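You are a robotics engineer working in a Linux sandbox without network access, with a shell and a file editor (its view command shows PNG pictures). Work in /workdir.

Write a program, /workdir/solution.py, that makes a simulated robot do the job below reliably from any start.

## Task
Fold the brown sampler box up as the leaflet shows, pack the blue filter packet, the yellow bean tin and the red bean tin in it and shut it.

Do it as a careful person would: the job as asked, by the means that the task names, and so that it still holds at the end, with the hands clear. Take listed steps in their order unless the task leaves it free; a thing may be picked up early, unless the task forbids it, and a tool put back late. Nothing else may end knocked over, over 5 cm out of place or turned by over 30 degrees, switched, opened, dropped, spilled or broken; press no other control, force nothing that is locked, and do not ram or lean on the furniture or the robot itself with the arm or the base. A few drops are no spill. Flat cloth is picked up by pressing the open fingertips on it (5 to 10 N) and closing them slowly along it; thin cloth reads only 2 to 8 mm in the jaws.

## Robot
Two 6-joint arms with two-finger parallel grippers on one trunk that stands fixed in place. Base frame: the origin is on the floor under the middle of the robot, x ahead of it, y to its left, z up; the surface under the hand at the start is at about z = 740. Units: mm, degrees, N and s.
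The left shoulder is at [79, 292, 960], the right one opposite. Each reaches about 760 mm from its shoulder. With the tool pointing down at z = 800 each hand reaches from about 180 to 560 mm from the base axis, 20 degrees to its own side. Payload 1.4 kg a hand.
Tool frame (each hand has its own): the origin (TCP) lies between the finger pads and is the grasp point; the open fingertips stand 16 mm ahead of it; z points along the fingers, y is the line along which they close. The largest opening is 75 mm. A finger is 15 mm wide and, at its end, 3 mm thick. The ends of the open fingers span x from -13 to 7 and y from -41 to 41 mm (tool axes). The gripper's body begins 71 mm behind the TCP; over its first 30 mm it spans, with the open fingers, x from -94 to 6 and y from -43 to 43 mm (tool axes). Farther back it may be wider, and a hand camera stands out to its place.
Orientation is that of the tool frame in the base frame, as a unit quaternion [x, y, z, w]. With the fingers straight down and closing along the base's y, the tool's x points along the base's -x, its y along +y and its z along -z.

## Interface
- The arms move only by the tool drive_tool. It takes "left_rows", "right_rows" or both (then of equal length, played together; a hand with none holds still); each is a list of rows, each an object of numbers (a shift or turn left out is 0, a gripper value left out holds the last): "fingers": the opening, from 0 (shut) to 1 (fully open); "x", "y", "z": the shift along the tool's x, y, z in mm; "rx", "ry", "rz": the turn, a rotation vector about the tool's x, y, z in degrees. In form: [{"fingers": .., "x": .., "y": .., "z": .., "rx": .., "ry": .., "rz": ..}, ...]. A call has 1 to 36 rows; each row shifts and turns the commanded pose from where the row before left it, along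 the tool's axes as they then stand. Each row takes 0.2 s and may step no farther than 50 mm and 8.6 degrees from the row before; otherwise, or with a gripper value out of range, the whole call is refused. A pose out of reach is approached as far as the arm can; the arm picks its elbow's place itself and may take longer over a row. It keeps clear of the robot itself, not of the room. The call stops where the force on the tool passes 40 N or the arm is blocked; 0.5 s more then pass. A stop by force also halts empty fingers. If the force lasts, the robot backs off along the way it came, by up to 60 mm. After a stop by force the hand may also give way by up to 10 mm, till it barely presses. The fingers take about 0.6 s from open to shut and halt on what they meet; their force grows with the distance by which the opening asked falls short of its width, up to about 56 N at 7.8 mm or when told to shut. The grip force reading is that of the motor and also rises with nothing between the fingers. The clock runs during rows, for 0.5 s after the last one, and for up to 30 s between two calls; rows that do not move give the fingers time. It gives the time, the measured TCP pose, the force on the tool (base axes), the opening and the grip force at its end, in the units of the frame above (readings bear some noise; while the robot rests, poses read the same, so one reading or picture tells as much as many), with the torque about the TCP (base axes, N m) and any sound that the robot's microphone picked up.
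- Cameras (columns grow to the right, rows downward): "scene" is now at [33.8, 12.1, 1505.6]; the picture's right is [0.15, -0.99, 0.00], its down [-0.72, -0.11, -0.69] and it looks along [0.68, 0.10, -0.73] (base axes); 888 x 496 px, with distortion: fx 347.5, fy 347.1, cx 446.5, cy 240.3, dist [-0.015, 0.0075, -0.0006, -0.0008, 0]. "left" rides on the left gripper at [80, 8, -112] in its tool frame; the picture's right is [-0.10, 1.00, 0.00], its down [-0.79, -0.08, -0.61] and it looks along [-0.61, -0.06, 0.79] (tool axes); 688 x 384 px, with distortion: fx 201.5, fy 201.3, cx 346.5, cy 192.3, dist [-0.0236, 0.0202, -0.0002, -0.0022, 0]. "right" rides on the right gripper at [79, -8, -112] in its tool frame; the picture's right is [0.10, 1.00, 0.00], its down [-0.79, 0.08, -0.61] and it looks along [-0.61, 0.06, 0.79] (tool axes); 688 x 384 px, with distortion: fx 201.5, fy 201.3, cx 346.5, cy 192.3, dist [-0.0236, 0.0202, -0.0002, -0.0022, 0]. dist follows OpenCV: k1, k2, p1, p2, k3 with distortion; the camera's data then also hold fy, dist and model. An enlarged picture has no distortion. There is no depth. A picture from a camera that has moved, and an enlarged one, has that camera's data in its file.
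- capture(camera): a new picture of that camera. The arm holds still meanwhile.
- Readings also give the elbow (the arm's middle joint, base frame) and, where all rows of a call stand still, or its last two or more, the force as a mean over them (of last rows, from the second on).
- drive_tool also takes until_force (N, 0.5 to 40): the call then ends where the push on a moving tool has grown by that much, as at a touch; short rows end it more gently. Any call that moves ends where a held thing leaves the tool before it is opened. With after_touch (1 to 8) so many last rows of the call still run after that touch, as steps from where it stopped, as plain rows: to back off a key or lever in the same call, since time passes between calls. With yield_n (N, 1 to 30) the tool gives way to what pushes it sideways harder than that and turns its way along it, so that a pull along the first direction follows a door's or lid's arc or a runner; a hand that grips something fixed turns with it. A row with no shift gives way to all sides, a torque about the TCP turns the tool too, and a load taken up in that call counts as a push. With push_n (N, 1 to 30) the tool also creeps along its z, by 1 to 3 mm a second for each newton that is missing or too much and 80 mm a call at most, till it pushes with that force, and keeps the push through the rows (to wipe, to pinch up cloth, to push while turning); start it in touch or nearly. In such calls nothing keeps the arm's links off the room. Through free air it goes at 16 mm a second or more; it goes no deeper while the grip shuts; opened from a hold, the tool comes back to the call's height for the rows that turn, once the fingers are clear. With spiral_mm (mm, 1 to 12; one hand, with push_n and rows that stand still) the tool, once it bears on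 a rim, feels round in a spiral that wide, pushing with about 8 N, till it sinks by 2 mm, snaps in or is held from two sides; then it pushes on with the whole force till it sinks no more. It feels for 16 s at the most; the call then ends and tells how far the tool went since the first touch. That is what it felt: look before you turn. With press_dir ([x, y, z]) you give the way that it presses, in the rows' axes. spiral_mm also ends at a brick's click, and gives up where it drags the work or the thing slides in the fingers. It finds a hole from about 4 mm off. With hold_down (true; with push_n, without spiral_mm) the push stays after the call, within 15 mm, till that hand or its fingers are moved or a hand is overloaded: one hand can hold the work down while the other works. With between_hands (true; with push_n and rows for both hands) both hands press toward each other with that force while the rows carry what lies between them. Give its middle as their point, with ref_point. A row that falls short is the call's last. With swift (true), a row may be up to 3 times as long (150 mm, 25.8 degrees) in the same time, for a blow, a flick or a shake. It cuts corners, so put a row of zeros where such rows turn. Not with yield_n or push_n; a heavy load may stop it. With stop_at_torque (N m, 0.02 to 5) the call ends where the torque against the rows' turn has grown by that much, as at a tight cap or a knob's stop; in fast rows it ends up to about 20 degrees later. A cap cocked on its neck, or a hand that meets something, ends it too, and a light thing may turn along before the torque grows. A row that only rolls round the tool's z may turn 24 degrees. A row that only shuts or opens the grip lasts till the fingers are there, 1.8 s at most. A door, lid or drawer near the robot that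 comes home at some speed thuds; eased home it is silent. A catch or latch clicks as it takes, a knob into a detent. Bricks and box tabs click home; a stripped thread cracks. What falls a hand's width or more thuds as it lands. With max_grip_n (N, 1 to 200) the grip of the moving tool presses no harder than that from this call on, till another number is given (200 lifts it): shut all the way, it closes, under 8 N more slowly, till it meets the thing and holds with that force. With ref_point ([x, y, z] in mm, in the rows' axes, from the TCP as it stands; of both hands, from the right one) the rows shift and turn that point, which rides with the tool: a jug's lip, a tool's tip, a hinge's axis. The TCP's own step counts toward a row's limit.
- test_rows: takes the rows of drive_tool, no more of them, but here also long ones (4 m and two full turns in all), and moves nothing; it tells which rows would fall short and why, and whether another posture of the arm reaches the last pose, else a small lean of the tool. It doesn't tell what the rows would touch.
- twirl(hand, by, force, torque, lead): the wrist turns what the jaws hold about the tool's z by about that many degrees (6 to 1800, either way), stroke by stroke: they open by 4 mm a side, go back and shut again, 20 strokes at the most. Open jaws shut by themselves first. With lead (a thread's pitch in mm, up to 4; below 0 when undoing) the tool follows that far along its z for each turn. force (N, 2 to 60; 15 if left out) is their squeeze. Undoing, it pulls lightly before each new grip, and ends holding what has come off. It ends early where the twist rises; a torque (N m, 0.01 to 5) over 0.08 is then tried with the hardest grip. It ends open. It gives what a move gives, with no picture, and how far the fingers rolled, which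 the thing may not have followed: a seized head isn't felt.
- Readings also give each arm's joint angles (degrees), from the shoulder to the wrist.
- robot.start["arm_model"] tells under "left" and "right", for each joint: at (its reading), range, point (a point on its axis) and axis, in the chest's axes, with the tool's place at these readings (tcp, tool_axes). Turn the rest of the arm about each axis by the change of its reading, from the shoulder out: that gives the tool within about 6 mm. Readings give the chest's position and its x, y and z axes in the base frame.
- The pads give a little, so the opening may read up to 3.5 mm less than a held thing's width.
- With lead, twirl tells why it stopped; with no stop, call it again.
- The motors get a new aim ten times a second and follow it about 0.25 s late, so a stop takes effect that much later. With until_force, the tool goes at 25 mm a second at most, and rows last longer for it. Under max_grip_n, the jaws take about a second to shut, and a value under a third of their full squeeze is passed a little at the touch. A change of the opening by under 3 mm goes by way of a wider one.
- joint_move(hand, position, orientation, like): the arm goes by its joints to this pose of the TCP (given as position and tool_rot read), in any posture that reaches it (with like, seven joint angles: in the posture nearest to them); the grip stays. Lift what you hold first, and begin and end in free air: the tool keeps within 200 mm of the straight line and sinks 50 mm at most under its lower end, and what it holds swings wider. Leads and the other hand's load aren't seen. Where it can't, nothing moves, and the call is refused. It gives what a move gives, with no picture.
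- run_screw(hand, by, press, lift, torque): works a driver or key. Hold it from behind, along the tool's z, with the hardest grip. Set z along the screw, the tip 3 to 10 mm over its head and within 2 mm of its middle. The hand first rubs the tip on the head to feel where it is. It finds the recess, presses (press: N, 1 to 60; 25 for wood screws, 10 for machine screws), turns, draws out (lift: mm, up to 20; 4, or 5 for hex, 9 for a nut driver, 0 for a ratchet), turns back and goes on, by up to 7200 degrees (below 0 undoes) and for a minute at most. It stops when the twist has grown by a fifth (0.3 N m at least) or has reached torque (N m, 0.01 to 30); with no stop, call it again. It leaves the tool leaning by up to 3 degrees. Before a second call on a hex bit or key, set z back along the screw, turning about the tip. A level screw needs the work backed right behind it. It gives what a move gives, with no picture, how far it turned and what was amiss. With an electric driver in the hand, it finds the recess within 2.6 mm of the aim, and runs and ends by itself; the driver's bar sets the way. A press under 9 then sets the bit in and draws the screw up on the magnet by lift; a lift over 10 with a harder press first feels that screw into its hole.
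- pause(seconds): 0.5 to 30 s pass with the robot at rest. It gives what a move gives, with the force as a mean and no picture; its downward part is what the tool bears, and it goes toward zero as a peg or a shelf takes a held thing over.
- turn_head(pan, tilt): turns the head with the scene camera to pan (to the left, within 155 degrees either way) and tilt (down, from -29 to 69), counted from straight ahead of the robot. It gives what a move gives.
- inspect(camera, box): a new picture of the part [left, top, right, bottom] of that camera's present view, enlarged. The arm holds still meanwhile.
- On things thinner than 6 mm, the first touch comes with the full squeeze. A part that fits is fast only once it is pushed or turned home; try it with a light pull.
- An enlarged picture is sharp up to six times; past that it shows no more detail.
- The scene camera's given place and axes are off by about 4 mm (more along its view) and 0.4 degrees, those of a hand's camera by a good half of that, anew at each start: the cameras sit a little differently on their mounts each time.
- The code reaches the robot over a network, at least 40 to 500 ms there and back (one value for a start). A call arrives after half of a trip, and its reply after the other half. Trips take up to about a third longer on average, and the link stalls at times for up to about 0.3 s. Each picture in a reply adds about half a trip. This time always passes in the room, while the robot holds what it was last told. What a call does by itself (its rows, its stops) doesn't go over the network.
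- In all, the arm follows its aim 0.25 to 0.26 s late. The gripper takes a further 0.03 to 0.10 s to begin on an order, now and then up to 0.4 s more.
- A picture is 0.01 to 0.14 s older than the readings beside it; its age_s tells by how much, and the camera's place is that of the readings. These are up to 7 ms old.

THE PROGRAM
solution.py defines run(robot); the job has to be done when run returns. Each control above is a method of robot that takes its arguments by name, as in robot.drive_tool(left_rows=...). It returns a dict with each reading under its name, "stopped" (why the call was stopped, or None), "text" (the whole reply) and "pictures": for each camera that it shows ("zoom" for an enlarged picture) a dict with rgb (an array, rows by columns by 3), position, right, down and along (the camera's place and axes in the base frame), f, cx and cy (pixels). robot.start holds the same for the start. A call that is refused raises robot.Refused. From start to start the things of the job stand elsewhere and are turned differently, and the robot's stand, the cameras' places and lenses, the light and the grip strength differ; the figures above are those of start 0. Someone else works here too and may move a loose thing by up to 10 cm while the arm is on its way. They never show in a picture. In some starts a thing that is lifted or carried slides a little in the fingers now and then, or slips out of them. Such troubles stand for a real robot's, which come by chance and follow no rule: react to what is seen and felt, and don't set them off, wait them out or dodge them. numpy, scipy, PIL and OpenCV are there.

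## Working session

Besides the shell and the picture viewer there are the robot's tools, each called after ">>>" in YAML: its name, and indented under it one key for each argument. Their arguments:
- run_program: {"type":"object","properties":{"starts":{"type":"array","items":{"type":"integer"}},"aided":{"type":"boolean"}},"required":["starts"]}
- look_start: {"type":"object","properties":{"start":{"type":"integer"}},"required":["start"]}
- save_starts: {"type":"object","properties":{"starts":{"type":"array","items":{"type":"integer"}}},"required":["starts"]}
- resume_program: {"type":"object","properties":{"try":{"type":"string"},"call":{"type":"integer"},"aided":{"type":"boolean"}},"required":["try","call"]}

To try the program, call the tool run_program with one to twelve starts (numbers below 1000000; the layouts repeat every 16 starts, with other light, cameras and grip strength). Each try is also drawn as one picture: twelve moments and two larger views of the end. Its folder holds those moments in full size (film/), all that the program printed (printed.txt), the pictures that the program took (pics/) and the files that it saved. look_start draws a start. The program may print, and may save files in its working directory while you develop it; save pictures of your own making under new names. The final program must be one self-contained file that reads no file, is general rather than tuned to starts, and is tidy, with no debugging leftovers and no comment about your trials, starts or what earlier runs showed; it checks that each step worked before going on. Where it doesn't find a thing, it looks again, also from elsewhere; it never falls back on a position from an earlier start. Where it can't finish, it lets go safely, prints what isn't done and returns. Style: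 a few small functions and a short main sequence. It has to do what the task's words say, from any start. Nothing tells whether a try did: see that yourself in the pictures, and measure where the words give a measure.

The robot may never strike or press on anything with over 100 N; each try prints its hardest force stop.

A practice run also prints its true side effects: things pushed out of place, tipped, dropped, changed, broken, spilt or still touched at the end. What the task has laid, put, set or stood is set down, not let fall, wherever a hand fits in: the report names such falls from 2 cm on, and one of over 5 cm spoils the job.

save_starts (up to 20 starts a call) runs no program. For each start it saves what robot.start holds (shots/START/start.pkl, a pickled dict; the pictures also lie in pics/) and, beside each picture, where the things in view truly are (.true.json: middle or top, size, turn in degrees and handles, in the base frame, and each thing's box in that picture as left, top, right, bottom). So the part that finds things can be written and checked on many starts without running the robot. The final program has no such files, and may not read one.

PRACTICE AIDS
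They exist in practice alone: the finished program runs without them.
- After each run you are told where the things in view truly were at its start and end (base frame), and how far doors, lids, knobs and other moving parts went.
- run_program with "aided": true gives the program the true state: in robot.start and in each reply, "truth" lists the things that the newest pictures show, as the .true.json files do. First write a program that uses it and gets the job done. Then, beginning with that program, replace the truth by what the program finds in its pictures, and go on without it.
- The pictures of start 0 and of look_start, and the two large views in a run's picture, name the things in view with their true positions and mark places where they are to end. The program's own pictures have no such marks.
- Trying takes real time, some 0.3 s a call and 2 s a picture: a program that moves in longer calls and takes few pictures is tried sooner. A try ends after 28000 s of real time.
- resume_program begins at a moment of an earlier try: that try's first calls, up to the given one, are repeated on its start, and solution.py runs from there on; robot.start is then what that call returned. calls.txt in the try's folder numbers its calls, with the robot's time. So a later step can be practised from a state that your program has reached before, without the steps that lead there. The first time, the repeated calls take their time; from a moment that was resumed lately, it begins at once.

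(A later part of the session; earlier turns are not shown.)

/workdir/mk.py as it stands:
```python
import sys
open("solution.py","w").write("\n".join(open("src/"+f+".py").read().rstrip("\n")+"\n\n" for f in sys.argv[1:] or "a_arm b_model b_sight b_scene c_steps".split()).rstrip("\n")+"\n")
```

>>> run_program:
  starts: [151,7,23,96,104,105]
  aided: true

```text
start 151: the program ran to its end; ended at 712 s after 393 calls; force stops 0; side effects: none; picture: runs/064_start151/film.png
truly, at the start (base frame, mm): brown sampler box middle [452.0, -240.0, 741.0], turned 163.0 degrees; blue filter packet middle [577.0, 77.0, 749.0], turned -61.0 degrees; brown sampler box inside top [452.0, -241.0, 743.0], turned 163.0 degrees; yellow bean tin middle [370.0, 163.0, 750.0], turned 146.0 degrees; red bean tin middle [362.0, 38.0, 750.0], turned 66.0 degrees; brown sampler box right side middle [344.0, -207.0, 741.0], turned to 0.0 degrees (shut 90.0, open 0.0); brown sampler box right front ear middle [378.0, -95.0, 741.0], turned to -0.0 degrees (shut 90.0, open 0.0); brown sampler box right back ear middle [311.0, -320.0, 741.0], turned to 0.0 degrees (shut 90.0, open 0.0); brown sampler box front wall middle [486.0, -126.0, 741.0], turned to -0.0 degrees (shut 90.0, open 0.0); brown sampler box wall top middle [495.0, -98.0, 741.0], turned to -0.0 degrees (shut 90.0, open 0.0); brown sampler box back wall middle [419.0, -353.0, 741.0], turned to -0.0 degrees (shut 90.0, open 0.0); brown sampler box inner wall middle [503.0, -70.0, 741.0], turned to -0.0 degrees (shut 90.0, open 0.0); brown sampler box left side middle [561.0, -272.0, 741.0], turned to 0.0 degrees (shut 90.0, open 0.0); brown sampler box left front ear middle [594.0, -159.0, 741.0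], turned to -0.0 degrees (shut 90.0, open 0.0); brown sampler box right lid wing middle [287.0, -435.0, 741.0], turned to 0.0 degrees (shut 90.0, open 0.0); brown sampler box left back ear middle [527.0, -385.0, 741.0], turned to 0.0 degrees (shut 90.0, open 0.0)
truly, at the end (base frame, mm): brown sampler box middle [373.0, -93.0, 742.0], turned 180.0 degrees; blue filter packet middle [500.0, 264.0, 749.0], turned -61.0 degrees; brown sampler box inside top [373.0, -94.0, 743.0], turned 180.0 degrees; yellow bean tin middle [316.0, 265.0, 750.0], turned 147.0 degrees; red bean tin middle [406.0, 262.0, 750.0], turned 67.0 degrees; brown sampler box lid flap middle [370.0, -432.0, 742.0], turned to 0.1 degrees (shut 90.0, open 0.0); brown sampler box right lid wing middle [268.0, -327.0, 742.0], turned to 0.2 degrees (shut 90.0, open 0.0); brown sampler box lid middle [371.0, -324.0, 741.0], turned to 0.1 degrees (shut 90.0, open 0.0); brown sampler box left lid wing middle [474.0, -328.0, 742.0], turned to 0.5 degrees (shut 90.0, open 0.0); brown sampler box right back ear middle [314.0, -184.0, 769.0], turned to 82.9 degrees (shut 90.0, open 0.0); brown sampler box back wall middle [372.0, -211.0, 742.0], turned to -0.1 degrees (shut 90.0, open 0.0); brown sampler box left back ear middle [430.0, -180.0, 769.0], turned to 93.2 degrees (shut 90.0, open 0.0)
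truly, parts that move: brown sampler box right side turns from 90 (shut) to 0 (open) degrees: 0 at the start, 0 to 157.9 on the way, 88.9 at the end; brown sampler box right front ear turns from 90 (shut) to 0 (open) degrees: -0 at the start, -68.9 to 143.6 on the way, 89.6 at the end; brown sampler box right back ear turns from 90 (shut) to 0 (open) degrees: 0 at the start, -68.9 to 142.7 on the way, 82.9 at the end; brown sampler box front wall turns from 90 (shut) to 0 (open) degrees: -0 at the start, -0.2 to 90.6 on the way, 89.5 at the end; brown sampler box wall top turns from 90 (shut) to 0 (open) degrees: -0 at the start, -0.1 to 98 on the way, 82.2 at the end; brown sampler box back wall turns from 90 (shut) to 0 (open) degrees: -0 at the start, -0.8 to 0.9 on the way, -0.1 at the end; brown sampler box inner wall turns from 90 (shut) to 0 (open) degrees: -0 at the start, -0 to 109 on the way, 96.9 at the end; brown sampler box left side turns from 90 (shut) to 0 (open) degrees: 0 at the start, 0 to 157.6 on the way, 88.9 at the end
Not done: TEST END, and all that comes after it

start 7: the simulator could not run this start; take another

start 23: the program ran to its end; ended at 675 s after 412 calls; force stops 0; side effects: none; picture: runs/064_start23/film.png
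truly, at the start (base frame, mm): brown sampler box middle [452.0, -240.0, 741.0], turned 163.0 degrees; blue filter packet middle [577.0, 77.0, 749.0], turned -61.0 degrees; brown sampler box inside top [452.0, -241.0, 743.0], turned 163.0 degrees; yellow bean tin middle [370.0, 163.0, 750.0], turned 146.0 degrees; red bean tin middle [362.0, 38.0, 750.0], turned 66.0 degrees; brown sampler box right side middle [344.0, -207.0, 741.0], turned to 0.0 degrees (shut 90.0, open 0.0); brown sampler box right back ear middle [311.0, -320.0, 741.0], turned to 0.0 degrees (shut 90.0, open 0.0); brown sampler box right front ear middle [378.0, -95.0, 741.0], turned to -0.0 degrees (shut 90.0, open 0.0); brown sampler box back wall middle [419.0, -353.0, 741.0], turned to -0.0 degrees (shut 90.0, open 0.0); brown sampler box front wall middle [486.0, -126.0, 741.0], turned to -0.0 degrees (shut 90.0, open 0.0); brown sampler box wall top middle [495.0, -98.0, 741.0], turned to -0.0 degrees (shut 90.0, open 0.0); brown sampler box inner wall middle [503.0, -70.0, 741.0], turned to -0.0 degrees (shut 90.0, open 0.0); brown sampler box right lid wing middle [287.0, -435.0, 741.0], turned to 0.0 degrees (shut 90.0, open 0.0); brown sampler box left side middle [561.0, -272.0, 741.0], turned to 0.0 degrees (shut 90.0, open 0.0); brown sampler box lid middle [386.0, -461.0, 741.0], turned to 0.0 degrees (shut 90.0, open 0.0); brown sampler box left back ear middle [527.0, -385.0, 741.0], turned to 0.0 degrees (shut 90.0, open 0.0)
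truly, at the end (base frame, mm): brown sampler box middle [375.0, -90.0, 741.0], turned 177.0 degrees; blue filter packet middle [505.0, 251.0, 749.0], turned -61.0 degrees; brown sampler box inside top [375.0, -92.0, 743.0], turned 177.0 degrees; yellow bean tin middle [320.0, 251.0, 750.0], turned 146.0 degrees; red bean tin middle [409.0, 249.0, 750.0], turned 67.0 degrees; brown sampler box lid flap middle [359.0, -429.0, 742.0], turned to 0.0 degrees (shut 90.0, open 0.0); brown sampler box right lid wing middle [261.0, -320.0, 742.0], turned to 0.4 degrees (shut 90.0, open 0.0); brown sampler box lid middle [364.0, -321.0, 741.0], turned to -0.0 degrees (shut 90.0, open 0.0); brown sampler box left lid wing middle [467.0, -329.0, 742.0], turned to 0.5 degrees (shut 90.0, open 0.0); brown sampler box right back ear middle [313.0, -179.0, 769.0], turned to 82.2 degrees (shut 90.0, open 0.0); brown sampler box back wall middle [370.0, -208.0, 741.0], turned to 0.0 degrees (shut 90.0, open 0.0); brown sampler box left back ear middle [429.0, -181.0, 769.0], turned to 90.3 degrees (shut 90.0, open 0.0)
truly, parts that move: brown sampler box right side turns from 90 (shut) to 0 (open) degrees: 0 at the start, 0 to 149.6 on the way, 88.9 at the end; brown sampler box right back ear turns from 90 (shut) to 0 (open) degrees: 0 at the start, -40.1 to 140.1 on the way, 82.2 at the end; brown sampler box right front ear turns from 90 (shut) to 0 (open) degrees: -0 at the start, -40.2 to 146.2 on the way, 89.6 at the end; brown sampler box back wall turns from 90 (shut) to 0 (open) degrees: -0 at the start, -0.8 to 0.9 on the way, 0 at the end; brown sampler box front wall turns from 90 (shut) to 0 (open) degrees: -0 at the start, -0.4 to 91.3 on the way, 89.5 at the end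; brown sampler box wall top turns from 90 (shut) to 0 (open) degrees: -0 at the start, -0 to 96.4 on the way, 80.9 at the end; brown sampler box inner wall turns from 90 (shut) to 0 (open) degrees: -0 at the start, -0.3 to 107.2 on the way, 98.3 at the end; brown sampler box right lid wing turns from 90 (shut) to 0 (open) degrees: 0 at the start, 0 to 0.6 on the way, 0.4 at the end
Not done: TEST END, and all that comes after it

start 96: the program ran to its end; ended at 715 s after 442 calls; force stops 1, the hardest at 40 N; side effects: none; picture: runs/064_start96/film.png
truly, at the start (base frame, mm): brown sampler box middle [498.0, -94.0, 741.0], turned 160.0 degrees; blue filter packet middle [612.0, 196.0, 749.0], turned -138.0 degrees; brown sampler box inside top [497.0, -96.0, 743.0], turned 160.0 degrees; yellow bean tin middle [403.0, 151.0, 750.0], turned 87.0 degrees; red bean tin middle [701.0, 77.0, 750.0], turned -99.0 degrees; brown sampler box right back ear middle [352.0, -167.0, 741.0], turned to 0.0 degrees (shut 90.0, open 0.0); brown sampler box right side middle [391.0, -56.0, 741.0], turned to 0.0 degrees (shut 90.0, open 0.0); brown sampler box right lid wing middle [322.0, -281.0, 741.0], turned to 0.0 degrees (shut 90.0, open 0.0); brown sampler box back wall middle [458.0, -205.0, 741.0], turned to -0.0 degrees (shut 90.0, open 0.0); brown sampler box right front ear middle [431.0, 55.0, 741.0], turned to -0.0 degrees (shut 90.0, open 0.0); brown sampler box lid middle [420.0, -312.0, 741.0], turned to 0.0 degrees (shut 90.0, open 0.0); brown sampler box front wall middle [538.0, 17.0, 741.0], turned to -0.0 degrees (shut 90.0, open 0.0); brown sampler box inner wall middle [558.0, 73.0, 741.0], turned to -0.0 degrees (shut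 90.0, open 0.0); brown sampler box wall top middle [548.0, 46.0, 741.0], turned to -0.0 degrees (shut 90.0, open 0.0); brown sampler box left back ear middle [565.0, -243.0, 741.0], turned to 0.0 degrees (shut 90.0, open 0.0); brown sampler box left side middle [605.0, -132.0, 741.0], turned to 0.0 degrees (shut 90.0, open 0.0)
truly, at the end (base frame, mm): brown sampler box middle [401.0, -93.0, 742.0], turned 179.0 degrees; blue filter packet middle [443.0, 269.0, 749.0], turned -138.0 degrees; brown sampler box inside top [401.0, -95.0, 743.0], turned 179.0 degrees; yellow bean tin middle [352.0, 271.0, 750.0], turned 88.0 degrees; red bean tin middle [528.0, 271.0, 750.0], turned -112.0 degrees; brown sampler box lid flap middle [393.0, -432.0, 742.0], turned to 0.0 degrees (shut 90.0, open 0.0); brown sampler box right lid wing middle [293.0, -325.0, 742.0], turned to 0.0 degrees (shut 90.0, open 0.0); brown sampler box lid middle [395.0, -324.0, 741.0], turned to 0.0 degrees (shut 90.0, open 0.0); brown sampler box left lid wing middle [498.0, -330.0, 742.0], turned to 0.5 degrees (shut 90.0, open 0.0); brown sampler box right back ear middle [341.0, -182.0, 769.0], turned to 86.2 degrees (shut 90.0, open 0.0); brown sampler box back wall middle [398.0, -211.0, 742.0], turned to -0.0 degrees (shut 90.0, open 0.0); brown sampler box left back ear middle [456.0, -182.0, 768.0], turned to 91.5 degrees (shut 90.0, open 0.0)
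truly, parts that move: brown sampler box right back ear turns from 90 (shut) to 0 (open) degrees: 0 at the start, -72.7 to 144.6 on the way, 86.2 at the end; brown sampler box right side turns from 90 (shut) to 0 (open) degrees: 0 at the start, 0 to 159.1 on the way, 88.9 at the end; brown sampler box right lid wing turns from 90 (shut) to 0 (open) degrees: 0 at the start, 0 to 0.1 on the way, 0 at the end; brown sampler box back wall turns from 90 (shut) to 0 (open) degrees: -0 at the start, -0.3 to 0.4 on the way, -0 at the end; brown sampler box right front ear turns from 90 (shut) to 0 (open) degrees: -0 at the start, -72.8 to 148.2 on the way, 89.6 at the end; brown sampler box lid turns from 90 (shut) to 0 (open) degrees: 0 at the start, -0.4 to 0.1 on the way, 0 at the end; brown sampler box front wall turns from 90 (shut) to 0 (open) degrees: -0 at the start, -0.2 to 91 on the way, 89.5 at the end; brown sampler box inner wall turns from 90 (shut) to 0 (open) degrees: -0 at the start, -0.7 to 108.6 on the way, 97.9 at the end
Not done: TEST END, and all that comes after it

start 104: the program ran to its end; ended at 725 s after 438 calls; force stops 1, the hardest at 40 N; side effects: none; picture: runs/064_start104/film.png
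truly, at the start (base frame, mm): brown sampler box middle [452.0, -92.0, 741.0], turned 142.0 degrees; blue filter packet middle [680.0, 117.0, 749.0], turned 70.0 degrees; brown sampler box inside top [451.0, -94.0, 743.0], turned 142.0 degrees; yellow bean tin middle [563.0, 219.0, 750.0], turned -133.0 degrees; red bean tin middle [432.0, 173.0, 750.0], turned 125.0 degrees; brown sampler box right back ear middle [291.0, -117.0, 741.0], turned to 0.0 degrees (shut 90.0, open 0.0); brown sampler box right side middle [362.0, -23.0, 741.0], turned to 0.0 degrees (shut 90.0, open 0.0); brown sampler box back wall middle [380.0, -186.0, 741.0], turned to -0.0 degrees (shut 90.0, open 0.0); brown sampler box right lid wing middle [227.0, -216.0, 741.0], turned to 0.0 degrees (shut 90.0, open 0.0); brown sampler box right front ear middle [434.0, 70.0, 741.0], turned to -0.0 degrees (shut 90.0, open 0.0); brown sampler box lid middle [311.0, -276.0, 741.0], turned to -0.0 degrees (shut 90.0, open 0.0); brown sampler box left back ear middle [470.0, -255.0, 741.0], turned to 0.0 degrees (shut 90.0, open 0.0); brown sampler box front wall middle [524.0, 1.0, 741.0], turned to -0.0 degrees (shut 90.0, open 0.0); brown sampler box left side middle [542.0, -162.0, 741.0], turned to -0.0 degrees (shut 90.0, open 0.0); brown sampler box left lid wing middle [390.0, -341.0, 741.0], turned to 0.0 degrees (shut 90.0, open 0.0); brown sampler box wall top middle [542.0, 25.0, 741.0], turned to -0.0 degrees (shut 90.0, open 0.0)
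truly, at the end (base frame, mm): brown sampler box middle [405.0, -105.0, 741.0], turned 177.0 degrees; blue filter packet middle [531.0, 272.0, 749.0], turned 70.0 degrees; brown sampler box inside top [405.0, -107.0, 743.0], turned 177.0 degrees; yellow bean tin middle [435.0, 273.0, 750.0], turned -133.0 degrees; red bean tin middle [350.0, 273.0, 750.0], turned 126.0 degrees; brown sampler box lid flap middle [387.0, -444.0, 742.0], turned to 0.0 degrees (shut 90.0, open 0.0); brown sampler box right lid wing middle [290.0, -334.0, 742.0], turned to 0.0 degrees (shut 90.0, open 0.0); brown sampler box lid middle [393.0, -336.0, 741.0], turned to -0.0 degrees (shut 90.0, open 0.0); brown sampler box right back ear middle [343.0, -192.0, 769.0], turned to 86.3 degrees (shut 90.0, open 0.0); brown sampler box left lid wing middle [495.0, -345.0, 742.0], turned to 0.5 degrees (shut 90.0, open 0.0); brown sampler box back wall middle [399.0, -223.0, 741.0], turned to 0.0 degrees (shut 90.0, open 0.0); brown sampler box left back ear middle [458.0, -196.0, 768.0], turned to 91.5 degrees (shut 90.0, open 0.0)
truly, parts that move: brown sampler box right back ear turns from 90 (shut) to 0 (open) degrees: 0 at the start, -71 to 148 on the way, 86.3 at the end; brown sampler box right side turns from 90 (shut) to 0 (open) degrees: 0 at the start, 0 to 158.6 on the way, 88.9 at the end; brown sampler box back wall turns from 90 (shut) to 0 (open) degrees: -0 at the start, -0.1 to 0.8 on the way, 0 at the end; brown sampler box right lid wing turns from 90 (shut) to 0 (open) degrees: 0 at the start, 0 to 0 on the way, 0 at the end; brown sampler box right front ear turns from 90 (shut) to 0 (open) degrees: -0 at the start, -71.1 to 139.8 on the way, 89.6 at the end; brown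 sampler box lid turns from 90 (shut) to 0 (open) degrees: -0 at the start, -0.4 to 0.1 on the way, -0 at the end; brown sampler box left back ear turns from 90 (shut) to 0 (open) degrees: 0 at the start, -50.3 to 153.3 on the way, 91.5 at the end; brown sampler box front wall turns from 90 (shut) to 0 (open) degrees: -0 at the start, -0.3 to 91.1 on the way, 89.6 at the end
Not done: TEST END, and all that comes after it

start 105: the program ran to its end; ended at 692 s after 418 calls; force stops 1, the hardest at 40 N; side effects: none; picture: runs/064_start105/film.png
truly, at the start (base frame, mm): brown sampler box middle [370.0, -31.0, 741.0], turned 152.0 degrees; blue filter packet middle [227.0, 332.0, 749.0], turned -118.0 degrees; brown sampler box inside top [369.0, -33.0, 743.0], turned 152.0 degrees; yellow bean tin middle [529.0, 209.0, 750.0], turned -116.0 degrees; red bean tin middle [225.0, 161.0, 750.0], turned 45.0 degrees; brown sampler box right side middle [270.0, 23.0, 741.0], turned to 0.0 degrees (shut 90.0, open 0.0); brown sampler box right back ear middle [215.0, -81.0, 741.0], turned to 0.0 degrees (shut 90.0, open 0.0); brown sampler box back wall middle [314.0, -135.0, 741.0], turned to -0.0 degrees (shut 90.0, open 0.0); brown sampler box right front ear middle [326.0, 126.0, 741.0], turned to -0.0 degrees (shut 90.0, open 0.0); brown sampler box front wall middle [426.0, 73.0, 741.0], turned to -0.0 degrees (shut 90.0, open 0.0); brown sampler box right lid wing middle [168.0, -189.0, 741.0], turned to 0.0 degrees (shut 90.0, open 0.0); brown sampler box wall top middle [440.0, 99.0, 741.0], turned to -0.0 degrees (shut 90.0, open 0.0); brown sampler box left side middle [470.0, -85.0, 741.0], turned to 0.0 degrees (shut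 90.0, open 0.0); brown sampler box lid middle [260.0, -235.0, 741.0], turned to 0.0 degrees (shut 90.0, open 0.0); brown sampler box left back ear middle [414.0, -188.0, 741.0], turned to 0.0 degrees (shut 90.0, open 0.0); brown sampler box inner wall middle [454.0, 125.0, 741.0], turned to -0.0 degrees (shut 90.0, open 0.0)
truly, at the end (base frame, mm): brown sampler box middle [372.0, -85.0, 742.0], turned 178.0 degrees; blue filter packet middle [322.0, 272.0, 749.0], turned -133.0 degrees; brown sampler box inside top [372.0, -87.0, 743.0], turned 178.0 degrees; yellow bean tin middle [500.0, 276.0, 750.0], turned -116.0 degrees; red bean tin middle [413.0, 274.0, 750.0], turned 31.0 degrees; brown sampler box lid flap middle [362.0, -424.0, 742.0], turned to 0.0 degrees (shut 90.0, open 0.0); brown sampler box right lid wing middle [262.0, -316.0, 742.0], turned to 0.4 degrees (shut 90.0, open 0.0); brown sampler box lid middle [365.0, -316.0, 741.0], turned to 0.1 degrees (shut 90.0, open 0.0); brown sampler box left lid wing middle [468.0, -323.0, 742.0], turned to 0.6 degrees (shut 90.0, open 0.0); brown sampler box right back ear middle [311.0, -173.0, 769.0], turned to 86.6 degrees (shut 90.0, open 0.0); brown sampler box back wall middle [368.0, -203.0, 742.0], turned to -0.2 degrees (shut 90.0, open 0.0); brown sampler box left back ear middle [427.0, -174.0, 769.0], turned to 90.7 degrees (shut 90.0, open 0.0)
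truly, parts that move: brown sampler box right side turns from 90 (shut) to 0 (open) degrees: 0 at the start, 0 to 150.6 on the way, 88.9 at the end; brown sampler box right back ear turns from 90 (shut) to 0 (open) degrees: 0 at the start, -43.6 to 145.5 on the way, 86.6 at the end; brown sampler box back wall turns from 90 (shut) to 0 (open) degrees: -0 at the start, -0.6 to 0.5 on the way, -0.2 at the end; brown sampler box right front ear turns from 90 (shut) to 0 (open) degrees: -0 at the start, -43.6 to 149 on the way, 89.6 at the end; brown sampler box front wall turns from 90 (shut) to 0 (open) degrees: -0 at the start, -0.3 to 91.1 on the way, 89.5 at the end; brown sampler box right lid wing turns from 90 (shut) to 0 (open) degrees: 0 at the start, 0 to 0.6 on the way, 0.4 at the end; brown sampler box wall top turns from 90 (shut) to 0 (open) degrees: -0 at the start, -0.1 to 90.6 on the way, 80.9 at the end; brown sampler box left side turns from 90 (shut) to 0 (open) degrees: 0 at the start, 0 to 146.9 on the way, 88.9 at the end
Not done: TEST END, and all that comes after it
```

```bash
cd /workdir && cp solution_clean_059.py solution.py; python3 summ.py 063; awk '/STEP folding the far front ear 0/,/STEP folding the near front ear 0/' runs/063_start151/log.txt | cut -c1-170 | head -60
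```

```text
awk: fatal: cannot open file `runs/063_start151/log.txt' for reading: No such file or directory
```

```bash
cd /workdir && python3 summ.py 064 | sed 's/ h.*\^I[0-9]* / /'; awk '/STEP folding the far front ear 0/,/STEP folding the near front ear 0/' runs/064_start151/log.txt | grep -v press_on | cut -c1-170 | head -50; for s in 23 96 104 105; do echo == $s; grep -E "INSET|PEEK \{" runs/064_start$s/log.txt | sed -E 's/^[0-9]+ +//; s/far //g; s/PEEK//' | tr '\n' ' ' | sed 's/INSET/\nINSET/g'; echo; done
```

```text
start23 ffe=67 ffe=78 ffe=82 nfe=87 F91/80/99 nbe=75 nbe=83 fbe=90
start96 ffe=64 ffe=89 nfe=5 nfe=87 F90/79/100 nbe=5 nbe=73 nbe=88 fbe=91
start104 ffe=61 ffe=87 nfe=5 nfe=80 F89/80/100 nbe=5 nbe=88 fbe=92
start105 ffe=61 ffe=87 nfe=88 F89/82/99 nbe=88 fbe=91
start151 ffe=86 nfe=5 nfe=84 F90/79/99 nbe=84 fbe=93
281 STEP folding the far front ear 0 t 495 real 722 cpu 16
289   LOC q 0.77 moved 0.0 err [-1.6 -0.6  0.2]
290    .turn_ear:11 l tip [114.3 128.5  24.9] e [-2.6  0.7 -0.1] 0.6 F [-8  3  0] w 37.8 g 0.1
290   INSET 0
291    .turn_ear:20 l tip [43.9 64.  27. ] e [ 2.7 -3.1  2. ] 1.1 F [ 3  0 -1] w 11.9 g 0.7
292     PEEK {'far front ear': 112.5, 'far wall': 87.4}
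293    .turn_ear:20 l tip [51.9 47.6 30.4] e [ 6.3 -3.8  2.4] 1.7 F [ 4 -3  1] w 16.7 g 0.5
294     PEEK {'far front ear': 128.9, 'far wall': 85.0}
295    .turn_ear:20 l tip [60.  33.2 33.8] e [ 7.3 -3.   1.8] 2.7 F [ 4 -4  0] w 16.7 g 0.4
296     PEEK {'far front ear': 144.6, 'far wall': 82.4}
298    .turn_ear:22 l tip [40.7 87.6 34.5] e [-0.8  1.7 -1.5] 0.5 F [-1  0 -1] w 16.7 g 0.1
299    .turn_ear:24 l tip [40.5 88.7 35.3] e [-1.   2.9 -0.7] 0.7 F [0 2 0] w 2.8 g 8.2
300    .turn_ear:25 l tip [35.6 89.5 28.2] e [-6.   3.7 10.2] 1.4 F [-2  1 11] w 2.9 g 9.0
301    .turn_ear:26 l tip [37.  85.3 93.6] e [ 0.5 -0.2 -1.4] 0.5 F [ 1  0 -3] w 19.6 g 0.1
302    .park:3 l tip [ 37.3  85.7 108.1] e [ 0.7  0.1 -1.9] 0.6 F [ 0  0 -2] w 19.6 g 0.2
304   SEE T=5 I=15 nw=94 nfe=-38 nbe=-39 fw=92 ffe=86 fbe=-37 | q 0.77 true fw 92 ffe 83 | [ 377.8 -101.4] 1 moved [-0.1  0.1 -0. ] err [-1.8 -0.5  0.2]
304 STEP folding the near front ear 0 t 540 real 783 cpu 17
== 23

INSET -8  {'front ear': 112.4, 'wall': 86.0}  {'front ear': 131.3, 'wall': 85.2}  {'front ear': 69.1, 'wall': 79.3} 
INSET 6  {'front ear': 112.7, 'wall': 79.5}  {'front ear': 125.7, 'wall': 77.8}  {'front ear': 151.0, 'wall': 77.4} 
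INSET 11  {'front ear': 115.1, 'wall': 85.7}  {'front ear': 128.7, 'wall': 78.2}  {'front ear': 149.0, 'wall': 77.4} 
INSET -8  {'back ear': 109.1, 'wall': 88.9}  {'back ear': 131.3, 'wall': 88.9}  {'back ear': 152.8, 'wall': 88.9} 
== 96

INSET -8  {'front ear': 114.0, 'wall': 85.9}  {'front ear': 132.4, 'wall': 85.0}  {'front ear': 123.5, 'wall': 80.6} 
INSET 6  {'front ear': 114.4, 'wall': 80.7}  {'front ear': 127.9, 'wall': 77.5}  {'front ear': 144.9, 'wall': 77.4} 
INSET -8  {'back ear': 109.8, 'wall': 89.7}  {'back ear': 132.0, 'wall': 89.7}  {'back ear': 154.5, 'wall': 89.7} 
== 104

INSET -8  {'front ear': 113.0, 'wall': 87.2}  {'front ear': 129.9, 'wall': 83.7}  {'front ear': 78.3, 'wall': 79.3} 
INSET 6  {'front ear': 113.4, 'wall': 80.0}  {'front ear': 125.8, 'wall': 79.2}  {'front ear': 139.2, 'wall': 79.2} 
INSET -8  {'back ear': 110.6, 'wall': 89.9}  {'back ear': 132.4, 'wall': 89.9}  {'back ear': 153.3, 'wall': 89.9} 
== 105

INSET -8  {'front ear': 110.4, 'wall': 84.8}  {'front ear': 128.5, 'wall': 83.6}  {'front ear': 141.3, 'wall': 79.3} 
INSET 6  {'front ear': 110.8, 'wall': 79.4}  {'front ear': 124.8, 'wall': 77.4}  {'front ear': 141.6, 'wall': 76.5} 
INSET -8  {'back ear': 112.0, 'wall': 88.9}  {'back ear': 134.6, 'wall': 88.9}  {'back ear': 152.5, 'wall': 88.9} 
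```

```bash
cd /workdir && awk '/STEP folding the far front ear 0/,/STEP folding the near front ear 0/' runs/064_start23/log.txt | grep -E "SEE|turn_ear:2[45]|INSET" | cut -c1-170; grep -h "SEE" runs/064_start{96,104,105}/log.txt | grep "true fw.*ffe" | grep -v "fbe -" | cut -c1-130; diff src_062/c_steps.py src/c_steps.py; for f in a_arm b_model b_sight b_scene; do cmp src/$f.py src_062/$f.py; done; for r in 057 058 064; do python3 summ.py $r; done | cut -c1-520
```

```text
276   INSET -8
285    .turn_ear:24 l tip [41.2 85.5 35.5] e [-0.3 -0.3 -0.5] 0.2 F [-3  2 -1] w 0.0 g 41.2
286    .turn_ear:25 l tip [40.3 85.2 20.1] e [-1.3 -0.7  2.1] 0.2 F [0 1 2] w 0.0 g 41.4
290   SEE T=4 I=17 nw=88 nfe=-20 nbe=-20 fw=80 ffe=67 fbe=-20 | q 0.75 true fw 79 ffe 66 | [376.7 -91.8] -0 moved [ 0. -0.  0.] err [-0.5 -1.  -0.5]
293   INSET 6
302    .turn_ear:24 l tip [39.2 87.9 35.8] e [-2.4  2.1 -0.2] 0.6 F [ 4 -2  1] w 2.7 g 22.6
303    .turn_ear:25 l tip [32.5 90.1 26.8] e [-9.   4.3  8.8] 1.9 F [-3  2  9] w 2.5 g 23.0
307   SEE T=4 I=17 nw=88 nfe=-20 nbe=-20 fw=88 ffe=78 fbe=-20 | q 0.78 true fw 87 ffe 78 | [376.8 -91.8] -0 moved [ 0.3 -0.2 -0. ] err [-0.4 -1.  -0.5]
310   INSET 11
319    .turn_ear:24 l tip [38.8 88.7 34.3] e [-2.7  2.9 -1.7] 0.7 F [ 2 -1  0] w 3.0 g 8.2
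320    .turn_ear:25 l tip [30.7 90.  21.3] e [-10.8   4.1   3.3] 2.1 F [-5  3  6] w 2.8 g 8.7
324   SEE T=4 I=17 nw=88 nfe=-20 nbe=-20 fw=88 ffe=82 fbe=-20 | q 0.76 true fw 87 ffe 80 | [376.9 -91.7] -0 moved [ 0.2 -0.1 -0.1] err [-1.3 -0.9 -0.6]
329   SEE T=3 I=18 nw=94 nfe=-41 nbe=-42 fw=82 ffe=64 fbe=-20 | q 0.82 true fw 81 ffe 65 | [411.1 -91.7] -0 moved [-0.1  0.1  0. ]
346   SEE T=3 I=18 nw=94 nfe=-41 nbe=-42 fw=90 ffe=89 fbe=-20 | q 0.78 true fw 90 ffe 86 | [411.4 -91.9] -0 moved [ 0.2 -0.3 -0.2]
334   SEE T=5 I=20 nw=94 nfe=-39 nbe=-41 fw=80 ffe=61 fbe=-25 | q 0.79 true fw 79 ffe 63 | [ 412.1 -105.8] -2 moved [-0.   0.1  0.
351   SEE T=5 I=20 nw=94 nfe=-39 nbe=-41 fw=90 ffe=87 fbe=-25 | q 0.74 true fw 90 ffe 84 | [ 412.  -105.7] -2 moved [ 0.  0. -0.] 
329   SEE T=7 I=23 nw=89 nfe=-21 nbe=-22 fw=80 ffe=61 fbe=-13 | q 0.75 true fw 80 ffe 62 | [370.8 -85.2] -0 moved [-0.   0.1  0. ]
346   SEE T=7 I=23 nw=89 nfe=-21 nbe=-22 fw=88 ffe=87 fbe=-13 | q 0.75 true fw 88 ffe 84 | [370.7 -85.2] -0 moved [-0.1  0.1 -0. ]
287c287
< def turn_ear(bot, scene, name):
---
> def turn_ear(bot, scene, name, insets):
304,305c304,306
<     swing += ([at(132, 17, 28, 2, 55), at(147, None, 32, 2.3, 62)] if ear.sx > 0 else
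<               [at(132, 16, 25, 2.5, 51), at(152, None, 25, 3, 52)])
---
>     inset = next(insets)
>     swing += ([at(132, 17, 28, 2, 55 - inset), at(147, None, 32, 2.3, 62 - inset)] if ear.sx > 0 else
>               [at(132, 16, 25, 2.5, 51 - inset), at(152, None, 25, 3, 52 - inset)])
754a756,760
> def fold_ear(bot, scene, name, least):
>     """Turn an ear in. It may slip off the fingers, so further goes take it at other distances from its crease."""
>     fold(bot, scene, name, least, turn_ear, iter((0, 6, 11, 3, -4, 8) if "far" in name else (0, 0, 4, -4, 7, 2)))
> 
> 
765,766c771,772
<     fold(bot, scene, "far front ear", 82, turn_ear)
<     fold(bot, scene, "near front ear", 82, turn_ear)
---
>     fold_ear(bot, scene, "far front ear", 82)
>     fold_ear(bot, scene, "near front ear", 82)
768,769c774,775
<     fold(bot, scene, "near back ear", 85, turn_ear)
<     fold(bot, scene, "far back ear", 85, turn_ear)
---
>     fold_ear(bot, scene, "near back ear", 85)
>     fold_ear(bot, scene, "far back ear", 85)
start96 h419 sett-y sett-b sett-r plac ^nw1 ^nw10 ^nw20 ^nw30 nw=47 nw=93 ^fw14 ^fw26 fw=89 ^I6 ^I14 ^I21 ffe=87 nfe=5 nfe=88 F91/80/99 nbe=69 nbe=87 fbe=94 movi ^nwi0!((right hand): force on too) ^nwi0 ^nwi0 ^nwi3 ^nwi6 ^nwi23 nwi=87 ^fwi6 ^fwi30 fwi=92 ^flap9 ^flap26 flap=77 lift:B14/L0/f77 rais:B40/L0/f77 pack-b pack-y pack-r shut:B90/L93/f77
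start97 h410 sett-y sett-b sett-r plac ^nw5 ^nw20 ^nw30 nw=47 nw=79 nw=93 ^fw12 ^fw20 ^fw26!((right hand): force on too) fw=85 fw=89 ^I5 ^I14 ^I18 ^I29 ffe=90 nfe=6 nfe=82 F90/80/99 nbe=5 nbe=84 fbe=94 movi ^nwi0 ^nwi0 ^nwi0 ^nwi2 ^nwi16 ^nwi29 nwi=91 ^fwi19 ^fwi30 fwi=92 ^flap15 ^flap32 flap=81 lift:B15/L0/f81 rais:B41/L-3/f81 pack-b pack-y pack-r shut:B90/L93/f81
start98 h389 sett-y sett-r sett-b plac ^nw3 ^nw15 ^nw26 nw=47 nw=90 ^fw14 ^fw31 fw=87 ^I6 ^I12 ^I16 ^I30 ffe=86 nfe=4 nfe=88 F90/82/100 nbe=81 nbe=83 fbe=94 movi ^nwi8 ^nwi24 nwi=92 ^fwi6 ^fwi28 fwi=92 ^flap4 ^flap24 flap=79 lift:B14/L-1/f79 rais:B40/L0/f79 pack-b pack-y pack-r shut:B89/L90/f79
start99 h385 sett-r sett-y sett-b plac ^nw7 ^nw20 ^nw30 nw=46 nw=94 ^fw13 ^fw25 fw=56 fw=89 ^I7 ^I16 ^I20 ffe=90 nfe=5 nfe=88 F90/81/99 nbe=5 nbe=77 nbe=86 fbe=95 movi ^nwi7 ^nwi7!((right hand): force on too) ^nwi25 nwi=93 ^fwi13 ^fwi29 fwi=94 ^flap10 ^flap28 flap=80 lift:B15/L-3/f80 rais:B41/L-1/f80 pack-b pack-y pack-r shut:B89/L91/f80
start100 h416 sett-y sett-b sett-r plac ^nw0 ^nw0 ^nw0 ^nw0 ^nw15!((right hand): force on too) ^nw25 nw=47 nw=90 ^fw14 ^fw31 fw=88 ^I3 ^I11 ^I18 ^I20 ffe=87 nfe=3 nfe=89 F91/80/100 nbe=84 fbe=93 movi ^nwi0 ^nwi3 ^nwi18 ^nwi32 nwi=93 ^fwi13 ^fwi23!((right hand): force on too) fwi=17!(far wing is not in fingers) ^fwi31 fwi=93 ^flap3 ^flap24 flap=81 lift:B16/L-3/f81 rais:B40/L-2/f81 pack-b pack-y pack-r!(red bean tin is not in fin) pack-r shut:B89/L90/f81
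start101 h385 sett-y sett-b sett-r plac ^nw15 ^nw27 nw=47 nw=92 ^fw16 ^fw32 fw=90 ^I7 ^I13 ^I16 ^I20 ffe=87 nfe=4 nfe=88 F90/80/99 nbe=85 fbe=94 movi ^nwi0!((right hand): force on too) ^nwi0!((right hand): force on too) ^nwi6 ^nwi25 nwi=88 ^fwi17 ^fwi31 fwi=93 ^flap16 ^flap29 flap=79 lift:B15/L-2/f79 rais:B40/L-1/f79 pack-b pack-y pack-r shut:B89/L90/f79
start102 h385 sett-y sett-r sett-b sett-b sett-b plac ^nw0!(box has moved) ^nw9 ^nw23 nw=46 nw=90 ^fw16 ^fw32 fw=93 ^I7 ^I13 ^I19 ffe=88 nfe=5 nfe=88 F91/80/99 nbe=76 nbe=89 fbe=93 movi ^nwi19 ^nwi32 nwi=90 ^fwi21 ^fwi34 fwi=90 ^flap18 ^flap32 flap=76 lift:B14/L-2/f76 rais:B39/L0/f76 pack-b pack-y pack-r shut:B89/L93/f76
start104 h416 sett-r sett-y sett-b plac ^nw4 ^nw4 ^nw21 ^nw32 nw=47 nw=94 ^fw13 ^fw24 fw=93 ^I5 ^I12 ^I19 ^I28!((left hand): force on tool) ffe=84 nfe=5 nfe=88 F89/81/99 nbe=88 fbe=93 movi ^nwi14 ^nwi28 nwi=48!(a hand fell short) nwi=49!(a hand fell short) nwi=49!(a hand fell short) nwi=91 ^fwi0 ^fwi0 ^fwi0 ^fwi0 ^fwi0 ^fwi0 ^fwi0 ^fwi0 ^fwi0 ^fwi0 ^fwi0 ^fwi0 ^fwi0 ^fwi0 ^fwi0 ^fwi0 GIVEUP
start105 h378 sett-b sett-r sett-y plac ^nw5 ^nw15 ^nw21 ^nw26 nw=48 nw=79 nw=94 ^fw12 ^fw24 fw=88 ^I6 ^I9 ^I11 ^I12 ^I14 ^I14 ^I16 ^I22 ffe=88 nfe=5 nfe=88 F89/80/99 nbe=81 nbe=90 fbe=94 movi ^nwi-1 ^nwi1 ^nwi15 ^nwi15!((right hand): force on too) ^nwi24 nwi=91 ^fwi1!((right hand): force on too) ^fwi9 ^fwi24 fwi=91 ^flap3 ^flap19 ^flap32 flap=78 lift:B15/L0/f78 rais:B41/L0/f78 pack-b pack-y pack-r shut:B91/L92/f78
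start106 h369 sett-y sett-b sett-r plac ^fw10 ^fw25 fw=50 ^nw14 ^nw25 nw=94 fw=95 ^I6 ^I11 ^I14 ^I19 ffe=88 nfe=5 nfe=87 F90/80/99 nbe=5 nbe=85 fbe=94 movi ^nwi4 ^nwi24 nwi=92 ^fwi9 ^fwi10 ^fwi29 fwi=93 ^flap9 ^flap26 flap=78 lift:B15/L-4/f78 rais:B39/L0/f78 pack-b pack-y pack-r shut:B89/L89/f78
start107 h416 sett-r sett-b sett-b plac ^nw3 ^nw19 ^nw30 nw=47 nw=94 ^fw15 ^fw32 fw=95 ^I8 ^I15 ^I20 ffe=90 nfe=5 nfe=86 F90/80/99 nbe=5 nbe=83 fbe=94 movi ^nwi-2 ^nwi17 ^nwi27 nwi=91 ^fwi9 ^fwi30 fwi=92 ^flap10 ^flap29 flap=79 lift:B14/L-2/f79 rais:B41/L-1/f79 pack-b pack-y pack-r shut:B90/L94/f79
start108 h425 sett-y sett-r sett-b plac ^nw15 ^nw28 nw=47 nw=94 ^fw14 ^fw30 fw=94 ^I4 ^I12 ^I23!((left hand): force on tool) ffe=-6 ffe=88 nfe=5 nfe=81 F90/80/99 nbe=6 nbe=88 fbe=95 movi ^nwi0 ^nwi18 ^nwi17!((right hand): force on too) ^nwi32 nwi=91 ^fwi21 ^fwi35 fwi=52 fwi=93 ^flap8 ^flap26 flap=79 lift:B15/L0/f79 rais:B40/L0/f79 pack-b pack-y pack-r shut:B89/L92/f79
start109 h385 sett-b sett-y sett-r plac ^nw14 ^nw26 nw=47 nw=93 ^fw14 ^fw27 fw=95 ^I7 ^I13 ^I20 ffe=88 nfe=5 nfe=88 F90/80/100 nbe=83 nbe=84 fbe=95 movi ^nwi10 ^nwi28 nwi=90 ^fwi20 ^fwi31 fwi=92 ^flap8 ^flap28 flap=79 lift:B15/L-3/f79 rais:B40/L0/f79 pack-b pack-y pack-r shut:B89/L91/f79
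start110 h385 sett-y sett-r sett-b plac ^nw1 ^nw14 ^nw26 nw=48 nw=91 ^fw13 ^fw27 fw=88 ^I3 ^I11 ^I12 ^I14 ^I16 ^I18 ^I19 ^I25 ffe=86 nfe=4 nfe=88 F90/79/99 nbe=85 fbe=95 movi ^nwi0 ^nwi4 ^nwi22 ^nwi34 nwi=90 ^fwi7 ^fwi30 fwi=92 ^flap14 ^flap28 flap=78 lift:B16/L-2/f78 rais:B40/L0/f78 pack-b pack-y pack-r shut:B89/L92/f78
start111 h413 sett-y sett-r sett-b plac ^nw5 ^nw19 ^nw29 nw=47 nw=91 ^fw13 ^fw25 fw=88 ^I6 ^I10 ^I12 ^I15 ^I17 ^I20 ffe=86 nfe=4 nfe=88 F89/78/100 nbe=80 nbe=84 fbe=93 movi ^nwi0 ^nwi3 ^nwi19 ^nwi28 nwi=91 ^fwi3 ^fwi20 ^fwi35 fwi=92 ^flap14 ^flap32 flap=79 lift:B15/L-3/f79 rais:B41/L-2/f79 pack-b pack-y pack-r shut:B90/L91/f79
start112 h410 sett-y sett-b sett-r plac ^nw13 ^nw25 nw=47 nw=91 ^fw13 ^fw25 fw=95 ^I7 ^I15 ^I20 ffe=88 nfe=4 nfe=91 F90/85/100 nbe=86 fbe=93 movi ^nwi3 ^nwi19 ^nwi33 nwi=92 ^fwi19 ^fwi33 fwi=94 ^flap18 ^flap34 flap=78 lift:B14/L2/f78 rais:B41/L0/f78 pack-b pack-y pack-r shut:B53/L30/f78!(lid does not go in) shut:B90/L92/f78
start116 h416 sett-y sett-b sett-r plac ^nw6 ^nw17 ^nw25 nw=47 nw=94 ^fw16 ^fw32 fw=94 ^I1 ^I6 ^I11 ^I16 ^I20 ffe=88 nfe=5 nfe=88 F90/79/100 nbe=5 nbe=82 fbe=93 movi ^nwi9 ^nwi23 nwi=89 ^fwi9 ^fwi30 fwi=93 ^flap21 ^flap34 flap=81 lift:B16/L-4/f81 rais:B40/L-1/f81 pack-b pack-y pack-r shut:B45/L45/f81!(flap does not go in) shut:B49/L47/f81!(lid does not follow) shut:B48/L46/f81!((right hand): force on too) shut:B89/L90/f81
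start120 h416 sett-r sett-y sett-b plac ^nw11 ^nw20 ^nw31 nw=48 nw=95 ^fw13 ^fw25 fw=95 ^I7 ^I13 ^I19 ^I30!((left hand): force on tool) ffe=86 nfe=5 nfe=82 F89/81/99 nbe=5 nbe=86 fbe=95 movi ^nwi6 ^nwi24 nwi=88 ^fwi13 ^fwi30 fwi=94 flap=0!((left hand): force on tool) ^flap19 ^flap35 flap=80 lift:B15/L-1/f80 rais:B42/L-2/f80 pack-b pack-y pack-r shut:B91/L90/f80
start124 h410 sett-y sett-r!(red bean tin is not in fin) sett-r sett-b plac ^nw11 ^nw25 nw=47 nw=94 ^fw16 ^fw31 fw=92 ^I7 ^I11 ^I17 ^I23 ffe=89 nfe=5 nfe=87 F90/82/100 nbe=84 fbe=95 movi ^nwi0 ^nwi0 ^nwi12 ^nwi28 nwi=89 ^fwi12 ^fwi27 fwi=92 ^flap5 ^flap5 ^flap7 ^flap7 ^flap27 flap=79 lift:B15/L0/f79 rais:B40/L0/f79 pack-b pack-y pack-r shut:B88/L92/f79
start23 h385 sett-y sett-r sett-b plac ^nw9 ^nw22 ^nw31 nw=48 nw=88 ^fw14 ^fw26 fw=90 ^I7 ^I16 ^I21 ffe=67 ffe=78 ffe=82 nfe=87 F91/80/99 nbe=75 nbe=83 fbe=90
start96 h419 sett-y sett-b sett-r plac ^nw9 ^nw22 ^nw32 nw=47 nw=79 nw=94 ^fw12 ^fw24 fw=90 ^I0 ^I8 ^I16 ^I21 ffe=64 ffe=89 nfe=5 nfe=87 F90/79/100 nbe=5 nbe=73 nbe=88 fbe=91
start104 h416 sett-r sett-y sett-b plac ^nw10 ^nw11 ^nw21 ^nw31 nw=49 nw=94 ^fw12 ^fw24 fw=91 ^I5 ^I9 ^I14 ^I16!((left hand): force on tool) ^I25 ffe=61 ffe=87 nfe=5 nfe=80 F89/80/100 nbe=5 nbe=88 fbe=92
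start105 h378 sett-b sett-r sett-y plac ^nw3 ^nw15 ^nw23 ^nw31 nw=47 nw=89 ^fw13!((right hand): force on too) ^fw24 fw=88 ^I7 ^I11 ^I16 ^I18 ^I30 ffe=61 ffe=87 nfe=88 F89/82/99 nbe=88 fbe=91
start151 h385 sett-y sett-r sett-b plac ^nw9 ^nw22 ^nw32 nw=48 nw=94 ^fw15 ^fw30 fw=95 ^I8 ^I12 ^I17 ^I20 ffe=86 nfe=5 nfe=84 F90/79/99 nbe=84 fbe=93
```

```bash
cd /workdir && python3 mk.py && awk 'length>120' solution.py; python3 -c "import solution; print('ok')"; grep -c -i "truth\|log(\"\|HOOK \|TEST END" solution.py; diff solution_clean_059.py solution.py | grep -c '^[<>]'; cp solution.py solution_clean_065.py; md5sum solution.py
```

```text
ok
1
20
8696512eb403ae6aa32711d3b4c709bd  solution.py
```

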